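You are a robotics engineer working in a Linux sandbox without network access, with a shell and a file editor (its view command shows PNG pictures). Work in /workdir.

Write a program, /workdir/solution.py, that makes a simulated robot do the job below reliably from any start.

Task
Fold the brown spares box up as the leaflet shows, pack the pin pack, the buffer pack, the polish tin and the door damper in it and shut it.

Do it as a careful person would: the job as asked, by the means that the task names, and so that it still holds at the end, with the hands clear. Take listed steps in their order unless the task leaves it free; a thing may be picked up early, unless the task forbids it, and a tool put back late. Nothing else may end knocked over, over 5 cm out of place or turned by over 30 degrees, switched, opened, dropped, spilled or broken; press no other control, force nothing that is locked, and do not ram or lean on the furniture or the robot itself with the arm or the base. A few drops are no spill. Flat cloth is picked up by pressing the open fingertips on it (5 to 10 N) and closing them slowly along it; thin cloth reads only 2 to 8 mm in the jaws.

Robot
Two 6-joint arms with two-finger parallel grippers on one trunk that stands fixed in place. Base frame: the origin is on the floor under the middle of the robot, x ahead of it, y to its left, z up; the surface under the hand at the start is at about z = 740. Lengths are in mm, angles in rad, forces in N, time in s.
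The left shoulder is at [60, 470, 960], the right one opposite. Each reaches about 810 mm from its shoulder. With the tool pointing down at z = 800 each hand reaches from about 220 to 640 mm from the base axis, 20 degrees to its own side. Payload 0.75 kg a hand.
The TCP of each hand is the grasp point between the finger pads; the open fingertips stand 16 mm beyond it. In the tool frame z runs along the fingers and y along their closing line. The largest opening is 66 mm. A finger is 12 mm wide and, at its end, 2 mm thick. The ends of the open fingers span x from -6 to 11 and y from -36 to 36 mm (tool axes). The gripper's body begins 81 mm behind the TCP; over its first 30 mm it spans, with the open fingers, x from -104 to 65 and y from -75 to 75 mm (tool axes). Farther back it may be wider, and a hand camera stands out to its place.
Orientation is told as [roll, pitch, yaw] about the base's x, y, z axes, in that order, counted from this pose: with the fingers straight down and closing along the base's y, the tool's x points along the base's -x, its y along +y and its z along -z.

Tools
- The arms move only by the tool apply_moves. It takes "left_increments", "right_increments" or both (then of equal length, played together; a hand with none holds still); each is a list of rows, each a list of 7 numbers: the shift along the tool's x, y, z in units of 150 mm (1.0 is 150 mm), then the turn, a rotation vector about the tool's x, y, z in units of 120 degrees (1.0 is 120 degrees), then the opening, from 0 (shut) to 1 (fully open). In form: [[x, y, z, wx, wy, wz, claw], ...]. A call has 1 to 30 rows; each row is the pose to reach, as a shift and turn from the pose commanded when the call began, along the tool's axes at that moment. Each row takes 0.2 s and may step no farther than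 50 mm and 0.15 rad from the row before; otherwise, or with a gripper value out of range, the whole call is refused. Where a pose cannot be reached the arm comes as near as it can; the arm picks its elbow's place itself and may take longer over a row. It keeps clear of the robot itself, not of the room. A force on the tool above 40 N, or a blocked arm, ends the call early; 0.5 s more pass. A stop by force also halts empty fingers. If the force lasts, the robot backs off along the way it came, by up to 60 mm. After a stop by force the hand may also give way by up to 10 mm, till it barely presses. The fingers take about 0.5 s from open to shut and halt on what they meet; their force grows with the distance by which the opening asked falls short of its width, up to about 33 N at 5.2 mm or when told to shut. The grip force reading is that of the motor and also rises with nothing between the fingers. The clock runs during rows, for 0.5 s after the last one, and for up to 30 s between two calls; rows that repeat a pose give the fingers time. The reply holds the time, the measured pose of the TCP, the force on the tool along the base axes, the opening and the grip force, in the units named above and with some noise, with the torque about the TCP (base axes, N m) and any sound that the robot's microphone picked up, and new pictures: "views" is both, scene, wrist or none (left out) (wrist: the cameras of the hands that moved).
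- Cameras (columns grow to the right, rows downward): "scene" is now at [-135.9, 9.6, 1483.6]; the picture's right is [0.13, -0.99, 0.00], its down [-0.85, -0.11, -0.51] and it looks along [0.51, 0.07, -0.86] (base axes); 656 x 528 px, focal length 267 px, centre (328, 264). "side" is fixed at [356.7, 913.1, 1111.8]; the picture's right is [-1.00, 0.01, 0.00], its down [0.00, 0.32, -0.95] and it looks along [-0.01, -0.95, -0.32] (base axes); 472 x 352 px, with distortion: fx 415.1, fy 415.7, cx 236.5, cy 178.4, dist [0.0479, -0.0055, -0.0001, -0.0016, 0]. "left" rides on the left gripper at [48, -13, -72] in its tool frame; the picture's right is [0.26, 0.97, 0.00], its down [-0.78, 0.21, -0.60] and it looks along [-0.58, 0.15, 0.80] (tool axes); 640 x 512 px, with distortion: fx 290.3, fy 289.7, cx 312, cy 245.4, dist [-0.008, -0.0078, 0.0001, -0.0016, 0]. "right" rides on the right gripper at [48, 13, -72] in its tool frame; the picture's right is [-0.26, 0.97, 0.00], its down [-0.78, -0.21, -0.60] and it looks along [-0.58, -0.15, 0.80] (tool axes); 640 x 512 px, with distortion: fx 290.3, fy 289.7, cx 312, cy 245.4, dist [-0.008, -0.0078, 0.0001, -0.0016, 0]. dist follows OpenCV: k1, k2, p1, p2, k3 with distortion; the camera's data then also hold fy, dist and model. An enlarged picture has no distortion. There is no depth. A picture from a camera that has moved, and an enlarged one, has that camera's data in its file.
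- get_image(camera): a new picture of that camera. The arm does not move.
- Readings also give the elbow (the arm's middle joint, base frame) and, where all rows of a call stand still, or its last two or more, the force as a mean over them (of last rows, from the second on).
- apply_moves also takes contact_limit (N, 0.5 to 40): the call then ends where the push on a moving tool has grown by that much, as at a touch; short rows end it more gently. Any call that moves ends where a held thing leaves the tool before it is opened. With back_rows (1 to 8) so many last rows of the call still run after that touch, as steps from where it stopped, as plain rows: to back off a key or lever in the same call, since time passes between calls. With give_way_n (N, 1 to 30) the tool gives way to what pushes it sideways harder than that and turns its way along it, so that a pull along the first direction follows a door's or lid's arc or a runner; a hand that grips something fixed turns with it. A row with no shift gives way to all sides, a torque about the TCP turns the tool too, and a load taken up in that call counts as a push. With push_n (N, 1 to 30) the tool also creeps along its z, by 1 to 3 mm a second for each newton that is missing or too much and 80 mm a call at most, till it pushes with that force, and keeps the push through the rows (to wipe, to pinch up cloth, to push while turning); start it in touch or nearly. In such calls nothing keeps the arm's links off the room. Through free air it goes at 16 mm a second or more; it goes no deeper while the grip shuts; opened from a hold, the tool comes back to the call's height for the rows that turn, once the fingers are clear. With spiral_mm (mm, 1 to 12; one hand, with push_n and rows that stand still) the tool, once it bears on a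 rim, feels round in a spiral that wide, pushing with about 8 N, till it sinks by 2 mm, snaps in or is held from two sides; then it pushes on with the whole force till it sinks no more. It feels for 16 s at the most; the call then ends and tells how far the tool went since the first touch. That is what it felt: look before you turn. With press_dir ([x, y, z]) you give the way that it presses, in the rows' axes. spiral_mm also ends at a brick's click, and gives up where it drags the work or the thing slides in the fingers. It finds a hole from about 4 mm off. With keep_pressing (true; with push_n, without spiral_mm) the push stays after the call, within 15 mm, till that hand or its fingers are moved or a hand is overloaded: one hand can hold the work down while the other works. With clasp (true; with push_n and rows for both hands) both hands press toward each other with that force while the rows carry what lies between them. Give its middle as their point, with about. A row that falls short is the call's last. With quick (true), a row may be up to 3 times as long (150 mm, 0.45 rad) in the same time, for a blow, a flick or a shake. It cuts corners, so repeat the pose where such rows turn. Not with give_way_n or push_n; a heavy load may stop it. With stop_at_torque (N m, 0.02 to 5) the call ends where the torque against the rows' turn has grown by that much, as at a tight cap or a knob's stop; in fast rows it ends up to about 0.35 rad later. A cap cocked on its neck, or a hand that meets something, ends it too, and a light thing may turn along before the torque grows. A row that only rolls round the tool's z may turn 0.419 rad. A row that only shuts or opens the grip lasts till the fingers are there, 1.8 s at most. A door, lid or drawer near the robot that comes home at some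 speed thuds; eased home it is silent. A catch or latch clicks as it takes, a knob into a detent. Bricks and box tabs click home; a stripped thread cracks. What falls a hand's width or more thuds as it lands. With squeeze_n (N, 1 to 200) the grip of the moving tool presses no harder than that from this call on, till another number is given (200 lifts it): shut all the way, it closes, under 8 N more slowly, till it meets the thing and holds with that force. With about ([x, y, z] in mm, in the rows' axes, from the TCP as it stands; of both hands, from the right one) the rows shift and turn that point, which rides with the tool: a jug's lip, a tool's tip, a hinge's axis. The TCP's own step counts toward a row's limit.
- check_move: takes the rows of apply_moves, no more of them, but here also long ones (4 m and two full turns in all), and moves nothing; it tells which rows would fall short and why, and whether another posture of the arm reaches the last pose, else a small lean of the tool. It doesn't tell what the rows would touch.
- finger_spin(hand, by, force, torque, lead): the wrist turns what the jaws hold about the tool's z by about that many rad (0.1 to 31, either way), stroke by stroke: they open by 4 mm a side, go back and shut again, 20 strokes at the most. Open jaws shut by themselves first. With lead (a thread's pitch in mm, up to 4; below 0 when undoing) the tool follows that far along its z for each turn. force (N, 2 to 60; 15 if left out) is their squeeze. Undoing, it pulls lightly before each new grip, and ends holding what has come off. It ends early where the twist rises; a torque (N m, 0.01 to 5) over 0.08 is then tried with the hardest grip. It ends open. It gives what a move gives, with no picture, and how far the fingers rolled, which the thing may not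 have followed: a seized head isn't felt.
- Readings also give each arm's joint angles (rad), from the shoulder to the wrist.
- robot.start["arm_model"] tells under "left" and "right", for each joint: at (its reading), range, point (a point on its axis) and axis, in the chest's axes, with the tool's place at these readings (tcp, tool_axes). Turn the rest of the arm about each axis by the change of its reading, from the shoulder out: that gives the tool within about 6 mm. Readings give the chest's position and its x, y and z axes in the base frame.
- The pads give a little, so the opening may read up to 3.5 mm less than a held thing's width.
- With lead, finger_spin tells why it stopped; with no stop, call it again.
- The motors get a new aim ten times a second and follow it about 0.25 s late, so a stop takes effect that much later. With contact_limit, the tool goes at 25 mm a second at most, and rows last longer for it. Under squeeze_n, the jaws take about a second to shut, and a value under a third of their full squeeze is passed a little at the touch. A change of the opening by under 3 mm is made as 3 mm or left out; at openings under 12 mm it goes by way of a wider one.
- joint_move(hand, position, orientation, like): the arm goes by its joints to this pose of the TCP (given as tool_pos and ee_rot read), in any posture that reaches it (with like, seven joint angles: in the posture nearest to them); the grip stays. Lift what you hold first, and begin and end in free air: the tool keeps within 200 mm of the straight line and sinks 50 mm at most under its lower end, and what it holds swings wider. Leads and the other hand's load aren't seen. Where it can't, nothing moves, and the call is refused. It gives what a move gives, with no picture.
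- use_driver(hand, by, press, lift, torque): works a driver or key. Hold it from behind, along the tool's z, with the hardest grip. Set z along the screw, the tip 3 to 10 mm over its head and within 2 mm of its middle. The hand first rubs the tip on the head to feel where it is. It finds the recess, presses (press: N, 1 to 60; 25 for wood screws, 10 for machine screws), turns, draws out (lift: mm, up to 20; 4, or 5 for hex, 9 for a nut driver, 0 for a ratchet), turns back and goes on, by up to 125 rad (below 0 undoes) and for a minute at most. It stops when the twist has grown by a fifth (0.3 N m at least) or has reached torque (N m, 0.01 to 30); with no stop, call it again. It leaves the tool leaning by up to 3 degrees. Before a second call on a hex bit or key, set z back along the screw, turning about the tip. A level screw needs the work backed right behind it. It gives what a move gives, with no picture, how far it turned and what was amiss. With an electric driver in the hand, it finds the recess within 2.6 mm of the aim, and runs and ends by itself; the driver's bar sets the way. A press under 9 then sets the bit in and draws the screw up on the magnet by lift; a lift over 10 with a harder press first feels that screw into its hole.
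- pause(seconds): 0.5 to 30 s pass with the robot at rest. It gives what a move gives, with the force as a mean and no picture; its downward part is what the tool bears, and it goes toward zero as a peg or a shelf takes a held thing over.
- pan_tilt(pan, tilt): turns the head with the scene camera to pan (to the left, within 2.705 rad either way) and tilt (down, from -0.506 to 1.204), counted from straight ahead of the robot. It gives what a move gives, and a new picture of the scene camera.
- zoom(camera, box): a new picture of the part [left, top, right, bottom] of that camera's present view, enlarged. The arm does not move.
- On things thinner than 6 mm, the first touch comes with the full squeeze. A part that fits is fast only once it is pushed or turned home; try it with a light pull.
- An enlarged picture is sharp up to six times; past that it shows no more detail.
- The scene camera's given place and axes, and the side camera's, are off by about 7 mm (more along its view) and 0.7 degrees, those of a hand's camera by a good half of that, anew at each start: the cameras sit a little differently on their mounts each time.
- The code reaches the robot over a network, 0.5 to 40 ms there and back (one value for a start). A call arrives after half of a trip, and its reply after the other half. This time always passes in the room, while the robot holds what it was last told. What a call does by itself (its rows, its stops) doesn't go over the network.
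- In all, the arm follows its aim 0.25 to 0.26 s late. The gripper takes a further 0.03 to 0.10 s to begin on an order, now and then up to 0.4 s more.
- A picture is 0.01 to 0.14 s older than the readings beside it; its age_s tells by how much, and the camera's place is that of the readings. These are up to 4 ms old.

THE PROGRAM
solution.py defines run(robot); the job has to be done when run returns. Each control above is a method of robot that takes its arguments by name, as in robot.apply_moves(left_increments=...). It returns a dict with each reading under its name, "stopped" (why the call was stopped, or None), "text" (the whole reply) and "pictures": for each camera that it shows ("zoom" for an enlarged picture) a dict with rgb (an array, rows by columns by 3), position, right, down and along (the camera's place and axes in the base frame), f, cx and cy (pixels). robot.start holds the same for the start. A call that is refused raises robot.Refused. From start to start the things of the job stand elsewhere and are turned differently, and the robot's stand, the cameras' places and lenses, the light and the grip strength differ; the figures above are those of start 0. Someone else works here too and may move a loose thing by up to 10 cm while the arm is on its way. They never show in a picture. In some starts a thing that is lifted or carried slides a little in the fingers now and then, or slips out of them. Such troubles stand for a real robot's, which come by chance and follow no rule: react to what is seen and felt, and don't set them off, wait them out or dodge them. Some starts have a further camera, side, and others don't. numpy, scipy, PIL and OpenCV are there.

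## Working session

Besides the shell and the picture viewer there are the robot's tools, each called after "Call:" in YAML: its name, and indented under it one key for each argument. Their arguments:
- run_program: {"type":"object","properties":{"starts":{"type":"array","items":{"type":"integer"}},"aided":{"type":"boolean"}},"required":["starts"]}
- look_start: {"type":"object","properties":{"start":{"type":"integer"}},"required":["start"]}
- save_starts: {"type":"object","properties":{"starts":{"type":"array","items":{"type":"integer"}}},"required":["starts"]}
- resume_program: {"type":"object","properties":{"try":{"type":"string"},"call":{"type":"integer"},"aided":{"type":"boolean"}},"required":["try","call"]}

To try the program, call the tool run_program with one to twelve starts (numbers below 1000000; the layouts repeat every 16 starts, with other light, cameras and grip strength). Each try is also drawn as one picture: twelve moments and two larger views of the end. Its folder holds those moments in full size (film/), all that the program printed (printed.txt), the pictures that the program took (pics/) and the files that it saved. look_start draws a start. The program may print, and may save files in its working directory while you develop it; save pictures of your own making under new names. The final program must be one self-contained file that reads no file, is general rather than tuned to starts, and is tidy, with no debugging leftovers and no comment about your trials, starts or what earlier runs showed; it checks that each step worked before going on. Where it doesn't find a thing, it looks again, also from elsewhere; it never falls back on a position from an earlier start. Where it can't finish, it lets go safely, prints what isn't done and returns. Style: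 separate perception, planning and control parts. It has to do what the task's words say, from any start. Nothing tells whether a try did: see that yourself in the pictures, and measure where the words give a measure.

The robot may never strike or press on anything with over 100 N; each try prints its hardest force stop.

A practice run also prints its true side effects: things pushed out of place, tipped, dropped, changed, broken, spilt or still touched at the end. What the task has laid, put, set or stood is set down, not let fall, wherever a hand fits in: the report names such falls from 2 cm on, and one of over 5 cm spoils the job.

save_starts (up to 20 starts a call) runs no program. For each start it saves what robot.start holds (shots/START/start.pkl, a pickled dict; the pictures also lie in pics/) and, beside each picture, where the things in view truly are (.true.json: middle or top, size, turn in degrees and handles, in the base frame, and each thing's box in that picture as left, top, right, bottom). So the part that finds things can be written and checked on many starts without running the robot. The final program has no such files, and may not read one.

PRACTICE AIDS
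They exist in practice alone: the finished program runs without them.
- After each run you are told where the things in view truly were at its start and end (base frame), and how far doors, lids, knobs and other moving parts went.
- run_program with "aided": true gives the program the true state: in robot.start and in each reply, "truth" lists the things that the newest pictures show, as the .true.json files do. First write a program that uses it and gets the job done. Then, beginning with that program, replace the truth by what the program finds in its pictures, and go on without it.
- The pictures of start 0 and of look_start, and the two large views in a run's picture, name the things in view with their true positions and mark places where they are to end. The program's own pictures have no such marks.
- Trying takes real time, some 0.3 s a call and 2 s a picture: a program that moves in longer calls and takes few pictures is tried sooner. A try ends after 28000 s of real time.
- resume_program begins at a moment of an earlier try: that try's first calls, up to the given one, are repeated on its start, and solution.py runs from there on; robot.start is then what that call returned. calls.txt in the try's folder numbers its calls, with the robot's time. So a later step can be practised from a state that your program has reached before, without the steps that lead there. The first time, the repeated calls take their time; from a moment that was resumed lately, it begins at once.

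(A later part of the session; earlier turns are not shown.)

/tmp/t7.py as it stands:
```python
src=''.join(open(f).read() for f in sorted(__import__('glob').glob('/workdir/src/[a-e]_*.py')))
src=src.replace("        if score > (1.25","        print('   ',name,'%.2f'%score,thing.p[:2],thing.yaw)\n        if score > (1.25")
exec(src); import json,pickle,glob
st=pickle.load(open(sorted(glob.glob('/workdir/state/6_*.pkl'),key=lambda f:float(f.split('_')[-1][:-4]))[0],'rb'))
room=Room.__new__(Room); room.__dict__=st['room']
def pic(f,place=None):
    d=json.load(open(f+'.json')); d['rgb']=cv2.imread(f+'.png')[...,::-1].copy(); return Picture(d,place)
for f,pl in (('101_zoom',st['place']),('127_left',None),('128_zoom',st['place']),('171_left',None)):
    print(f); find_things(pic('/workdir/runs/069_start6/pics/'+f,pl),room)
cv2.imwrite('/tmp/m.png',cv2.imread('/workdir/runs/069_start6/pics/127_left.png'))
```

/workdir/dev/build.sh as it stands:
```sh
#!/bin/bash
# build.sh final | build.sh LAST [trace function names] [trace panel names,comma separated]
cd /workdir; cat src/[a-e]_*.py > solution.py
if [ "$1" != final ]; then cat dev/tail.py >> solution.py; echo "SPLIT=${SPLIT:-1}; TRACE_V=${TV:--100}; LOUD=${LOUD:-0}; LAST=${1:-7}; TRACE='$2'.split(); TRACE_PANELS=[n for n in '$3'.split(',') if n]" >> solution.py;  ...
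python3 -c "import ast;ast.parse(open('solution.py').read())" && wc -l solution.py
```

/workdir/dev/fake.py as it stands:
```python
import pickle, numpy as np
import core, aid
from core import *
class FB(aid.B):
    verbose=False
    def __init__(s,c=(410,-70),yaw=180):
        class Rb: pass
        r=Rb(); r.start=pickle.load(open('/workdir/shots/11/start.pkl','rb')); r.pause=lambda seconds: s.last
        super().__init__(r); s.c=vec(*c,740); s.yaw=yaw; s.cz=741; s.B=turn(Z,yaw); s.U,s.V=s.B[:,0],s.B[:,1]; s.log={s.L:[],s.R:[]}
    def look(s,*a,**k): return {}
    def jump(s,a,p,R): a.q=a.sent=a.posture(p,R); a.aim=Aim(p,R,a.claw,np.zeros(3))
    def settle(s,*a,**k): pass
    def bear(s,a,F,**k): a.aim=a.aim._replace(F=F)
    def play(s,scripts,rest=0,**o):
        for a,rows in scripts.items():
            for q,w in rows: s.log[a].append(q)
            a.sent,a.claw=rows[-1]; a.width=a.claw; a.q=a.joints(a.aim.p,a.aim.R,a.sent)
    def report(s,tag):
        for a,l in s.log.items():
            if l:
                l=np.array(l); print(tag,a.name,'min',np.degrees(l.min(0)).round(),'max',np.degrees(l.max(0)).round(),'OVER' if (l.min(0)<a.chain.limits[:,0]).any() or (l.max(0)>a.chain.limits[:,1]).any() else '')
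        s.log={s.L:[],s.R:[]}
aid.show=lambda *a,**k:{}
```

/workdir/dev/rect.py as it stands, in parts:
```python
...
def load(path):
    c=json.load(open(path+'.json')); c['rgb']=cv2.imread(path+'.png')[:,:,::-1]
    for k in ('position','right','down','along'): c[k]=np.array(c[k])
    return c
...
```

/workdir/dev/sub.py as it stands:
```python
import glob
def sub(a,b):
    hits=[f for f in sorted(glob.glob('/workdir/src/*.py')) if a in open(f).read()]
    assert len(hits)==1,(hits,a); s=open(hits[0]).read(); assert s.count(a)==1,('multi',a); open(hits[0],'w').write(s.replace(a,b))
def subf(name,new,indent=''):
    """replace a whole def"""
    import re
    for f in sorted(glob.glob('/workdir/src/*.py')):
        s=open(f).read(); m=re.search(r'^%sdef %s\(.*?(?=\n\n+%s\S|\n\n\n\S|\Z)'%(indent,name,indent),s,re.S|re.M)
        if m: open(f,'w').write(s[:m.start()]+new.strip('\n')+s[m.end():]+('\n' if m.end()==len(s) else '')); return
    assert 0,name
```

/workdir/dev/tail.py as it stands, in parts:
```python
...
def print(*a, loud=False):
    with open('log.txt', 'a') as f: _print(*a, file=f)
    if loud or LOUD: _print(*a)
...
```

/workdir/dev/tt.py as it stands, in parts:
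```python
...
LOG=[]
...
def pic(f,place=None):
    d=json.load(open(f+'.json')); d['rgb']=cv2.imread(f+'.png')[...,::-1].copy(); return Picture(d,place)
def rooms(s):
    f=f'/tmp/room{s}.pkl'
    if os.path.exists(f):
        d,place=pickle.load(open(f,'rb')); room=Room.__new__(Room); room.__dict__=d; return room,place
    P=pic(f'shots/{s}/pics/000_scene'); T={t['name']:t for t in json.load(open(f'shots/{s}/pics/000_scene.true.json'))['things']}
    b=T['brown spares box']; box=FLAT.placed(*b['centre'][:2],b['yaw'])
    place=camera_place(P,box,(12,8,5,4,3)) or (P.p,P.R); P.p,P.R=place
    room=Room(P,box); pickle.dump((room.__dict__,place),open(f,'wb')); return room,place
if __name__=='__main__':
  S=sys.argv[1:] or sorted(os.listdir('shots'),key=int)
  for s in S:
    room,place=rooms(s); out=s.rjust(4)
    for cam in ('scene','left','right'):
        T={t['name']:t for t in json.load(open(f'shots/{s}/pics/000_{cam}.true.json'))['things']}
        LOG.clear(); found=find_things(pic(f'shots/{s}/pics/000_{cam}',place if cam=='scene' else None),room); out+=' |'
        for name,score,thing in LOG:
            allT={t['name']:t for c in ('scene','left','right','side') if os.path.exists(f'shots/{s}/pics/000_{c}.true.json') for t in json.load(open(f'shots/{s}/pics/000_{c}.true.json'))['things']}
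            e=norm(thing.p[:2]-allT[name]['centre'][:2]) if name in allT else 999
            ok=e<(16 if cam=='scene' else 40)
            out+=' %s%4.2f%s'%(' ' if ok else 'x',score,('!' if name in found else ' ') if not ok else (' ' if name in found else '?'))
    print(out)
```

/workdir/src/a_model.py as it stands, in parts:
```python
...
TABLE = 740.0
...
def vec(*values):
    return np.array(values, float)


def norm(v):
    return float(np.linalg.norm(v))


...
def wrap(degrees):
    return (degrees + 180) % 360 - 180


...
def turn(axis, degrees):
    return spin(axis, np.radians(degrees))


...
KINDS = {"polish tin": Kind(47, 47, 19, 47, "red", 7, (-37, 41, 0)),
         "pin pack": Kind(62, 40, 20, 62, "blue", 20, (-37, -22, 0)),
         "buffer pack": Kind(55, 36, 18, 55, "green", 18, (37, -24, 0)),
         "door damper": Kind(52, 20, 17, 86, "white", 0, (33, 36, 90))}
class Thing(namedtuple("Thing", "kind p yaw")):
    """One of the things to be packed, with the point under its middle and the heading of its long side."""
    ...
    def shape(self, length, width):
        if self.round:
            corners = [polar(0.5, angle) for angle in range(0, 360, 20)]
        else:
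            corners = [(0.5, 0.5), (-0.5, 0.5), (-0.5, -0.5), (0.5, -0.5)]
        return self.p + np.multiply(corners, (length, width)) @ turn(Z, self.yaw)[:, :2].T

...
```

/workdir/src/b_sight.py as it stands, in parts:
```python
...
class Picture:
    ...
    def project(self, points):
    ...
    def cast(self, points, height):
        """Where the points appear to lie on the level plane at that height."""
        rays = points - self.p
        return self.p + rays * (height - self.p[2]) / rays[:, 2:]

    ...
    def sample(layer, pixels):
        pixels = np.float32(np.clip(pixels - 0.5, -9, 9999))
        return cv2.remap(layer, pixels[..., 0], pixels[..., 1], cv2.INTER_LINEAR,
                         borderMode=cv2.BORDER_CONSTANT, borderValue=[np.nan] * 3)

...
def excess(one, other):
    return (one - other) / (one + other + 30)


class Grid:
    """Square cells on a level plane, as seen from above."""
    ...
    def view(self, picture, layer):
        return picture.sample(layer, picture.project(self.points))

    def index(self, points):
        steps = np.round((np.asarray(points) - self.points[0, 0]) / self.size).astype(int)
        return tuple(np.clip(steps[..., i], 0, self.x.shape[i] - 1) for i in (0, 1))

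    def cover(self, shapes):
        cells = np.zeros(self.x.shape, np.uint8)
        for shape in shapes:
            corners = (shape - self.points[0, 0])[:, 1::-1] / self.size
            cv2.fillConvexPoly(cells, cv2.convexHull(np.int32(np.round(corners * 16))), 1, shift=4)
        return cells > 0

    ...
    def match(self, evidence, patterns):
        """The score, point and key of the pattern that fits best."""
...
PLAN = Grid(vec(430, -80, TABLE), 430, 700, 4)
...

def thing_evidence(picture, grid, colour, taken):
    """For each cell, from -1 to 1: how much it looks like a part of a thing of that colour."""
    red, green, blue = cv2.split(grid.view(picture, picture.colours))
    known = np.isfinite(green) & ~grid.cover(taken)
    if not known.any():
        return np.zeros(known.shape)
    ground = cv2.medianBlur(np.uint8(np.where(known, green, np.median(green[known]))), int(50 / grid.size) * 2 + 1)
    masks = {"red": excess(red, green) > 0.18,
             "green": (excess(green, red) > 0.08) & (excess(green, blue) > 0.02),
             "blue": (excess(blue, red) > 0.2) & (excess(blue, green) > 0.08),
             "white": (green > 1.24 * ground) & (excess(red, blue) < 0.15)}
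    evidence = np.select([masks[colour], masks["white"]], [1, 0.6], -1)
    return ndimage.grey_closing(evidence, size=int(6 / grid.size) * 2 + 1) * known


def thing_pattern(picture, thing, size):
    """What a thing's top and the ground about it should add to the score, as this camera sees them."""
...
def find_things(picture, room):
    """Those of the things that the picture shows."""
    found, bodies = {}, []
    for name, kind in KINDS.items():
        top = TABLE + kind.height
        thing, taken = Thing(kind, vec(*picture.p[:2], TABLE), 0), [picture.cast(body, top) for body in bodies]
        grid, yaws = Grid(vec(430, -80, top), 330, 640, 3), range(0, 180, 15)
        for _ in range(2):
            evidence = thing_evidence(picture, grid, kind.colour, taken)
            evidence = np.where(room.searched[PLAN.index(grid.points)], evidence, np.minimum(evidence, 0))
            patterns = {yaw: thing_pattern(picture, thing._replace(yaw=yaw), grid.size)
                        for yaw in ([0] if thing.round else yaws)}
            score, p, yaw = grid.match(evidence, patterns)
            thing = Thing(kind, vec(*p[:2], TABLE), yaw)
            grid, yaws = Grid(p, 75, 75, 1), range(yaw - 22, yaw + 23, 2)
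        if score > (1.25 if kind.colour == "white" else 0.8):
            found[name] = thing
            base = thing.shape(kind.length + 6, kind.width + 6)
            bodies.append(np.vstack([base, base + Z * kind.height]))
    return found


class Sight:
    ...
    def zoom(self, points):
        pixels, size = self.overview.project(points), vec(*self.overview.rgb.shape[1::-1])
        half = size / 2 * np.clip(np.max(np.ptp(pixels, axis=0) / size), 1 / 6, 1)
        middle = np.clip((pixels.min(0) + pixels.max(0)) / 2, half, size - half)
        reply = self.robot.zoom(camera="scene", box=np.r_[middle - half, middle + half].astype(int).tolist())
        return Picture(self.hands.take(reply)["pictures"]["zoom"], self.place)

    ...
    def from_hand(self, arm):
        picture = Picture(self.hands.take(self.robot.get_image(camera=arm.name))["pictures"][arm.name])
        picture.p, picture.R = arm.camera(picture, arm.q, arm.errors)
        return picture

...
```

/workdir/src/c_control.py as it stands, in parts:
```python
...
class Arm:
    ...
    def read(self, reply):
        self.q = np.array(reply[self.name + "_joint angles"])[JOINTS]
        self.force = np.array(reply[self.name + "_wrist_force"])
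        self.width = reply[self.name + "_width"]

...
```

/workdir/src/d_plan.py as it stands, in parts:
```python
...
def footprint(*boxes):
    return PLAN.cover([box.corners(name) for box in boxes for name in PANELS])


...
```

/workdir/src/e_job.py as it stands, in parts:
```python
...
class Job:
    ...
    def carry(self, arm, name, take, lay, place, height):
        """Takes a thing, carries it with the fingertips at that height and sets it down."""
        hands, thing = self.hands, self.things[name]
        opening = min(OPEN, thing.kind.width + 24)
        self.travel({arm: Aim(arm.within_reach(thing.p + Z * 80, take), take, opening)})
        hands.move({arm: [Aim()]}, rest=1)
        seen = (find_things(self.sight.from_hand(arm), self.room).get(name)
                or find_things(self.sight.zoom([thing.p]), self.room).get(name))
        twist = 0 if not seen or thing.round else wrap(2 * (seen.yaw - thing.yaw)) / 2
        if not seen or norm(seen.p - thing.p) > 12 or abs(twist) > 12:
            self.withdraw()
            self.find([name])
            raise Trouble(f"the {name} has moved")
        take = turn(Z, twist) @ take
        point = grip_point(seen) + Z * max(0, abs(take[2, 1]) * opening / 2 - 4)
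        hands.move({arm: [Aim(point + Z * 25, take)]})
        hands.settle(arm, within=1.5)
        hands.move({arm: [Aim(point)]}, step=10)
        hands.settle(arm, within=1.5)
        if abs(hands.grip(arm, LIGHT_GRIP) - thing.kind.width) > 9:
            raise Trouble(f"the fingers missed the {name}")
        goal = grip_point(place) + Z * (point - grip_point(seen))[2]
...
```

```bash
cd /workdir && PYTHONPATH=dev python3 - <<'EOF'
from sub import *
subf('thing_evidence','''def table_tint(picture, room):
    """The colour that the grey table has in this picture."""
    rgb = PLAN.view(picture, picture.colours)[room.searched]
    grey = rgb[np.abs(excess(rgb[:, 0], rgb[:, 2])) < 0.15]
    return np.median(grey / grey.mean(1, keepdims=True).clip(1), 0) if len(grey) else np.ones(3)


def thing_evidence(grid, rgb, colour, taken):
    """For each cell, from -1 to 1: how much it looks like a part of a thing of that colour, or of its white label."""
    red, green, blue = cv2.split(rgb)
    known = np.isfinite(green) & ~grid.cover(taken)
    if not known.any():
        return np.zeros(known.shape)
    ground = cv2.medianBlur(np.uint8(np.where(known, green, np.median(green[known]))), int(50 / grid.size) * 2 + 1)
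    white = (green > 1.2 * ground) & (excess(red, blue) < 0.14)
    masks = {"red": excess(red, green) > 0.2,
             "green": (excess(green, red) > 0.06) & (excess(green, blue) > 0.03),
             "blue": (excess(blue, red) > 0.14) & (excess(blue, green) > 0.06)}

    def close_to(mask):
        return cv2.blur(np.float32(mask & known), (int(56 / grid.size),) * 2) > 0.02

    if colour == "white":
        part = white & ~close_to(masks["green"] | masks["blue"])
    else:
        part = masks[colour] | white & close_to(masks[colour])
    return ndimage.grey_closing(2.0 * part - 1, size=int(6 / grid.size) * 2 + 1) * known
''')
sub('''    found, bodies = {}, []
''','''    found, bodies, tint = {}, [], table_tint(picture, room)
''')
sub("thing_evidence(picture, grid, kind.colour, taken)","thing_evidence(grid, grid.view(picture, picture.colours) / tint, kind.colour, taken)")
s=open('dev/tt.py').read()
s=s[:s.index("if __name__")]+'''if __name__=='__main__':
  S=sys.argv[1:] or sorted(os.listdir('shots'),key=int); R={}
  for s in S:
    room,place=rooms(s)
    allT={t['name']:t for c in ('scene','left','right','side') if os.path.exists(f'shots/{s}/pics/000_{c}.true.json') for t in json.load(open(f'shots/{s}/pics/000_{c}.true.json'))['things']}
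    for cam in ('scene','left','right'):
        P=pic(f'shots/{s}/pics/000_{cam}',place if cam=='scene' else None)
        LOG.clear(); found=find_things(P,room)
        for name,score,thing in LOG:
            t=allT[name]; e=norm(thing.p[:2]-t['centre'][:2]); ok=e<(16 if cam=='scene' else 55)
            T=Thing(KINDS[name],vec(*t['centre'][:2],TABLE+18),t['yaw']); vis=np.isfinite(P.sample(P.brown,P.project(np.vstack([T.footprint(),T.p]))[:,None])).all()
            R.setdefault((name,cam=='scene'),[]).append((ok,vis,score,s+cam[0],e))
  for (name,scene),rows in sorted(R.items()):
    good=sorted((r[2],r[3]) for r in rows if r[0] and r[1]); bad=sorted(((r[2],r[3],r[4]) for r in rows if not r[0]),reverse=True)
    print(name[:6],'S' if scene else 'W',len(good),'low',*['%.2f@%s'%g for g in good[:4]],'med %.2f'%good[len(good)//2][0],'| false',*['%.2f@%s(%d)'%g for g in bad[:5]])
'''
open('dev/tt.py','w').write(s)
EOF
time python3 dev/tt.py
```

```text
buffer W 33 low 1.29@110r 1.30@113l 1.33@113r 1.34@11r med 1.41 | false 0.28@12r(195) 0.28@104r(332) 0.27@108r(195) 0.27@103r(267) 0.26@116l(203)
buffer S 34 low 0.36@101s 0.54@5s 0.92@109s 0.92@118s med 1.30 | false 0.27@8s(104)
door d W 19 low 1.24@106l 1.28@116r 1.29@119l 1.34@11l med 1.39 | false 1.23@114r(143) 1.22@115l(158) 1.22@106r(298) 1.20@113r(469) 1.19@10r(296)
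door d S 33 low 1.35@111s 1.36@15s 1.37@118s 1.38@116s med 1.42 | false 1.22@119s(309) 1.06@9s(149) 1.02@105s(149)
pin pa W 26 low 0.65@5l 1.32@109l 1.33@118l 1.33@6l med 1.42 | false 0.25@106r(408) 0.24@5r(535) 0.23@111r(613) 0.23@113l(201) 0.23@1l(427)
pin pa S 32 low 0.78@118s 0.88@119s 1.10@7s 1.11@103s med 1.29 | false 0.22@109s(163)
polish W 24 low 1.22@3l 1.24@106l 1.29@119r 1.36@10l med 1.45 | false 1.40@6l(76) 1.32@118l(66) 0.32@7l(502) 0.28@119l(320) 0.28@0r(490)
polish S 32 low 0.40@8s 0.72@101s 0.82@112s 0.84@100s med 1.15 | false
real	0m23.636s
user	0m23.740s
sys	0m0.096s
```

```bash
cd /workdir && cat > /tmp/c2.py <<'EOF'
import sys; sys.argv=sys.argv[:1]; exec(open('/workdir/dev/tt.py').read().split("if __name__")[0])
out=[]
for s,cam in (('114','right'),('115','left'),('106','right'),('113','right'),('10','right'),('119','scene'),('9','scene'),('106','left')):
    room,place=rooms(s); P=pic(f'shots/{s}/pics/000_{cam}',place if cam=='scene' else None); LOG.clear(); find_things(P,room)
    t=LOG[-1][2]; im=np.uint8(P.rgb[...,::-1]).copy(); px=P.project(t.shape(52,20)+Z*17)
    cv2.polylines(im,[np.int32(px)],True,(0,0,255),1); c=np.int32(px.mean(0)); h=90 if cam!='scene' else 45
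    im=cv2.copyMakeBorder(im,200,200,200,200,cv2.BORDER_CONSTANT); out.append(cv2.resize(im[c[1]+200-h:c[1]+200+h,c[0]+200-h:c[0]+200+h],(270,270)))
cv2.imwrite('/tmp/m.png',np.vstack([np.hstack(out[:4]),np.hstack(out[4:])]))
EOF
python3 /tmp/c2.py
```

```text
(no output)
```

View /tmp/m.png

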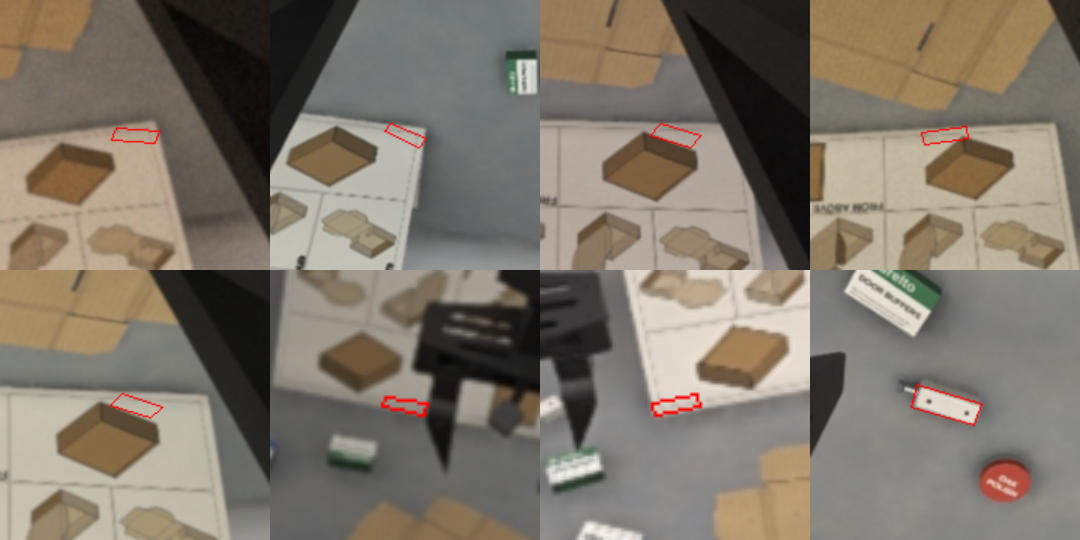

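```bash
cd /workdir && PYTHONPATH=dev python3 - <<'EOF'
from sub import *
subf('find_things','''def best_match(picture, room, kind, centre, reach, bodies=()):
    """The likeliest pose of a thing within reach of a point, away from these bodies, and its score (1.5 at most)."""
    top, tint = TABLE + kind.height, table_tint(picture, room)
    thing, taken = Thing(kind, vec(*picture.p[:2], TABLE), 0), [picture.cast(body, top) for body in bodies]
    grid, yaws = Grid(vec(*centre[:2], top), *reach, 3), range(0, 180, 15)
    for _ in range(2):
        evidence = thing_evidence(grid, grid.view(picture, picture.colours) / tint, kind.colour, taken)
        over_table = room.searched[PLAN.index(grid.points)] & room.searched[PLAN.index(picture.cast(grid.points, TABLE))]
        patterns = {yaw: thing_pattern(picture, thing._replace(yaw=yaw), grid.size)
                    for yaw in ([0] if thing.round else yaws)}
        score, p, yaw = grid.match(np.where(over_table, evidence, np.minimum(evidence, 0)), patterns)
        thing = Thing(kind, vec(*p[:2], TABLE), yaw)
        grid, yaws = Grid(p, 75, 75, 1), range(yaw - 22, yaw + 23, 2)
    return thing, score


def find_things(picture, room):
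    """Those of the things that the picture shows."""
    found, bodies = {}, []
    for name, kind in KINDS.items():
        thing, score = best_match(picture, room, kind, (430, -80), (330, 640), bodies)
        if score > (1.2 if kind.colour == "white" else 0.7):
            found[name] = thing
            base = thing.shape(kind.length + 6, kind.width + 6)
            bodies.append(np.vstack([base, base + Z * kind.height]))
    return found


def find_again(picture, room, thing):
    """The exact pose of a thing that lies about where it is expected, or None."""
    seen, score = best_match(picture, room, thing.kind, thing.p, (60, 60))
    twist = 0 if thing.round else wrap(2 * (seen.yaw - thing.yaw)) / 2
    if score > 0.9 and norm(seen.p - thing.p) < 14 and abs(twist) < 14:
        return seen._replace(yaw=thing.yaw + twist)
''')
sub('''        seen = (find_things(self.sight.from_hand(arm), self.room).get(name)
                or find_things(self.sight.zoom([thing.p]), self.room).get(name))
        twist = 0 if not seen or thing.round else wrap(2 * (seen.yaw - thing.yaw)) / 2
        if not seen or norm(seen.p - thing.p) > 12 or abs(twist) > 12:
''','''        seen = (find_again(self.sight.from_hand(arm), self.room, thing)
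                or find_again(self.sight.zoom([thing.p]), self.room, thing))
        if not seen:
''')
sub("take = turn(Z, twist) @ take","take = turn(Z, seen.yaw - thing.yaw) @ take")
sub("return self.p + rays * (height - self.p[2]) / rays[:, 2:]","return self.p + rays * (height - self.p[2]) / rays[..., 2:]")
EOF
python3 dev/tt.py; sed -i 's/"        if score > (1.25"/"        if score > (1.2"/; s/\\n        if score > (1.25"/\\n        if score > (1.2"/' /tmp/t7.py; python3 /tmp/t7.py
```

```text
buffer W 33 low 1.29@110r 1.30@113l 1.33@113r 1.34@11r med 1.41 | false 0.28@12r(195) 0.28@104r(332) 0.27@108r(195) 0.27@103r(267) 0.26@116l(203)
buffer S 33 low 0.54@5s 0.92@109s 0.92@118s 1.05@117s med 1.30 | false 0.35@101s(17) 0.27@8s(104)
door d W 19 low 1.24@106l 1.28@116r 1.29@119l 1.34@11l med 1.39 | false 1.16@118r(160) 1.15@112r(548) 1.12@5r(95) 1.10@106r(288) 1.10@115l(153)
door d S 34 low 1.35@111s 1.36@15s 1.37@118s 1.38@116s med 1.42 | false 0.37@9s(145) 0.30@105s(484)
pin pa W 26 low 0.28@5l 1.32@109l 1.33@118l 1.33@6l med 1.42 | false 0.25@106r(408) 0.24@5r(535) 0.23@111r(613) 0.23@113l(201) 0.23@1l(427)
pin pa S 32 low 0.78@118s 0.88@119s 1.10@7s 1.11@103s med 1.29 | false 0.22@109s(163)
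polish W 24 low 1.22@3l 1.24@106l 1.29@119r 1.36@10l med 1.45 | false 1.40@6l(76) 1.04@118l(58) 0.32@7l(502) 0.28@119l(320) 0.28@0r(490)
polish S 32 low 0.40@8s 0.72@101s 0.82@112s 0.84@100s med 1.15 | false
101_zoom
    polish tin 1.37 [553. 227.] 0
    pin pack 1.40 [331. 124.] 146
    buffer pack 1.25 [370. 227.] 2
    door damper 1.40 [436.  98.] 161
127_left
    polish tin 0.23 [589. 231.] 0
    pin pack 0.21 [533. 143.] 0
    buffer pack 0.32 [400. 238.] 92
    door damper 1.16 [444.  99.] 154
128_zoom
    polish tin 1.44 [553. 227.] 0
    pin pack 0.16 [557. 225.] -1
    buffer pack 0.91 [369. 226.] -2
    door damper 1.37 [437.  97.] 159
171_left
    polish tin 0.24 [512. 145.] 0
    pin pack 0.21 [531. 146.] 2
    buffer pack 0.37 [399. 238.] 94
    door damper 1.20 [443.  99.] 154
```

```bash
cd /workdir && python3 dev/dry.py -q 0 1 | tail -5; SPLIT=0 dev/build.sh 7 "roll_front_wall crease_wall_top roll_inner_wall" "front wall,wall top,inner wall,near front ear,far front ear"
```

```text
1952 solution.py
Traceback (most recent call last):
  File "/workdir/dev/dry.py", line 88, in <module>
    for s in [int(a) for a in sys.argv[1:] if a.isdigit()]: dry(s)
                                                            ~~~^^^
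  File "/workdir/dev/dry.py", line 84, in dry
    for name,step in job.steps()[1:]: step()
                                      ~~~~^^
  File "solution.py", line 1695, in pack
    name = side + " wing"
        ^^^^^^^^^^^^^^^^^
  File "solution.py", line 1712, in pack_one
    self.box = box.folded({"back wall": 0, "lid": 0})
        ^^^^^^^^^^^^^^^^^^^^^^^^^^^^^^^^^^^^^^^
  File "/workdir/dev/dry.py", line 66, in g
    try: f(*a,**k)
         ~^^^^^^^^
  File "solution.py", line 1423, in carry
    self.things[name] = place
            ^^^^^^^^^^^^^^^^^
  File "solution.py", line 572, in find_again
    half = size / 2 * np.clip(np.max(np.ptp(pixels, axis=0) / size), 1 / 6, 1)
              ^^^^^^^^^^^^^^^^^^^^^^^^^^^^^^^^^^^^^^^^^^^^^^^^^^^^^^^^
  File "solution.py", line 544, in best_match
    found[name] = thing
    
  File "solution.py", line 504, in table_tint
    red, green, blue = cv2.split(grid.view(picture, picture.colours))
                             ^^^^^^^^^^^^^^^
AttributeError: 'int' object has no attribute 'colours'
```

```bash
cd /workdir && grep -n "find_things" dev/dry.py dev/fake.py
```

```text
dev/dry.py:51:    globals()['find_things']=lambda p,r:job.things
```

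```bash
cd /workdir && sed -i "s/    globals()\['find_things'\]=lambda p,r:job.things/    globals()['find_things']=lambda p,r:job.things; globals()['find_again']=lambda p,r,t:t/" dev/dry.py && python3 dev/dry.py -q 0 1 | tail -5
```

```text
0 [355]  | withdraw=12@park:1262 sidefar=-29@crease:1510 sidenear=-21@crease:1510 flap=0@crease:1510 wingfar=-14@crease:1518 wingnear=-14@crease:1518
1 [381]  | withdraw=12@park:1262 sidefar=-28@crease:1510 sidenear=-21@crease:1510 flap=0@crease:1510 wingfar=-14@crease:1518 wingnear=-14@crease:1518
```

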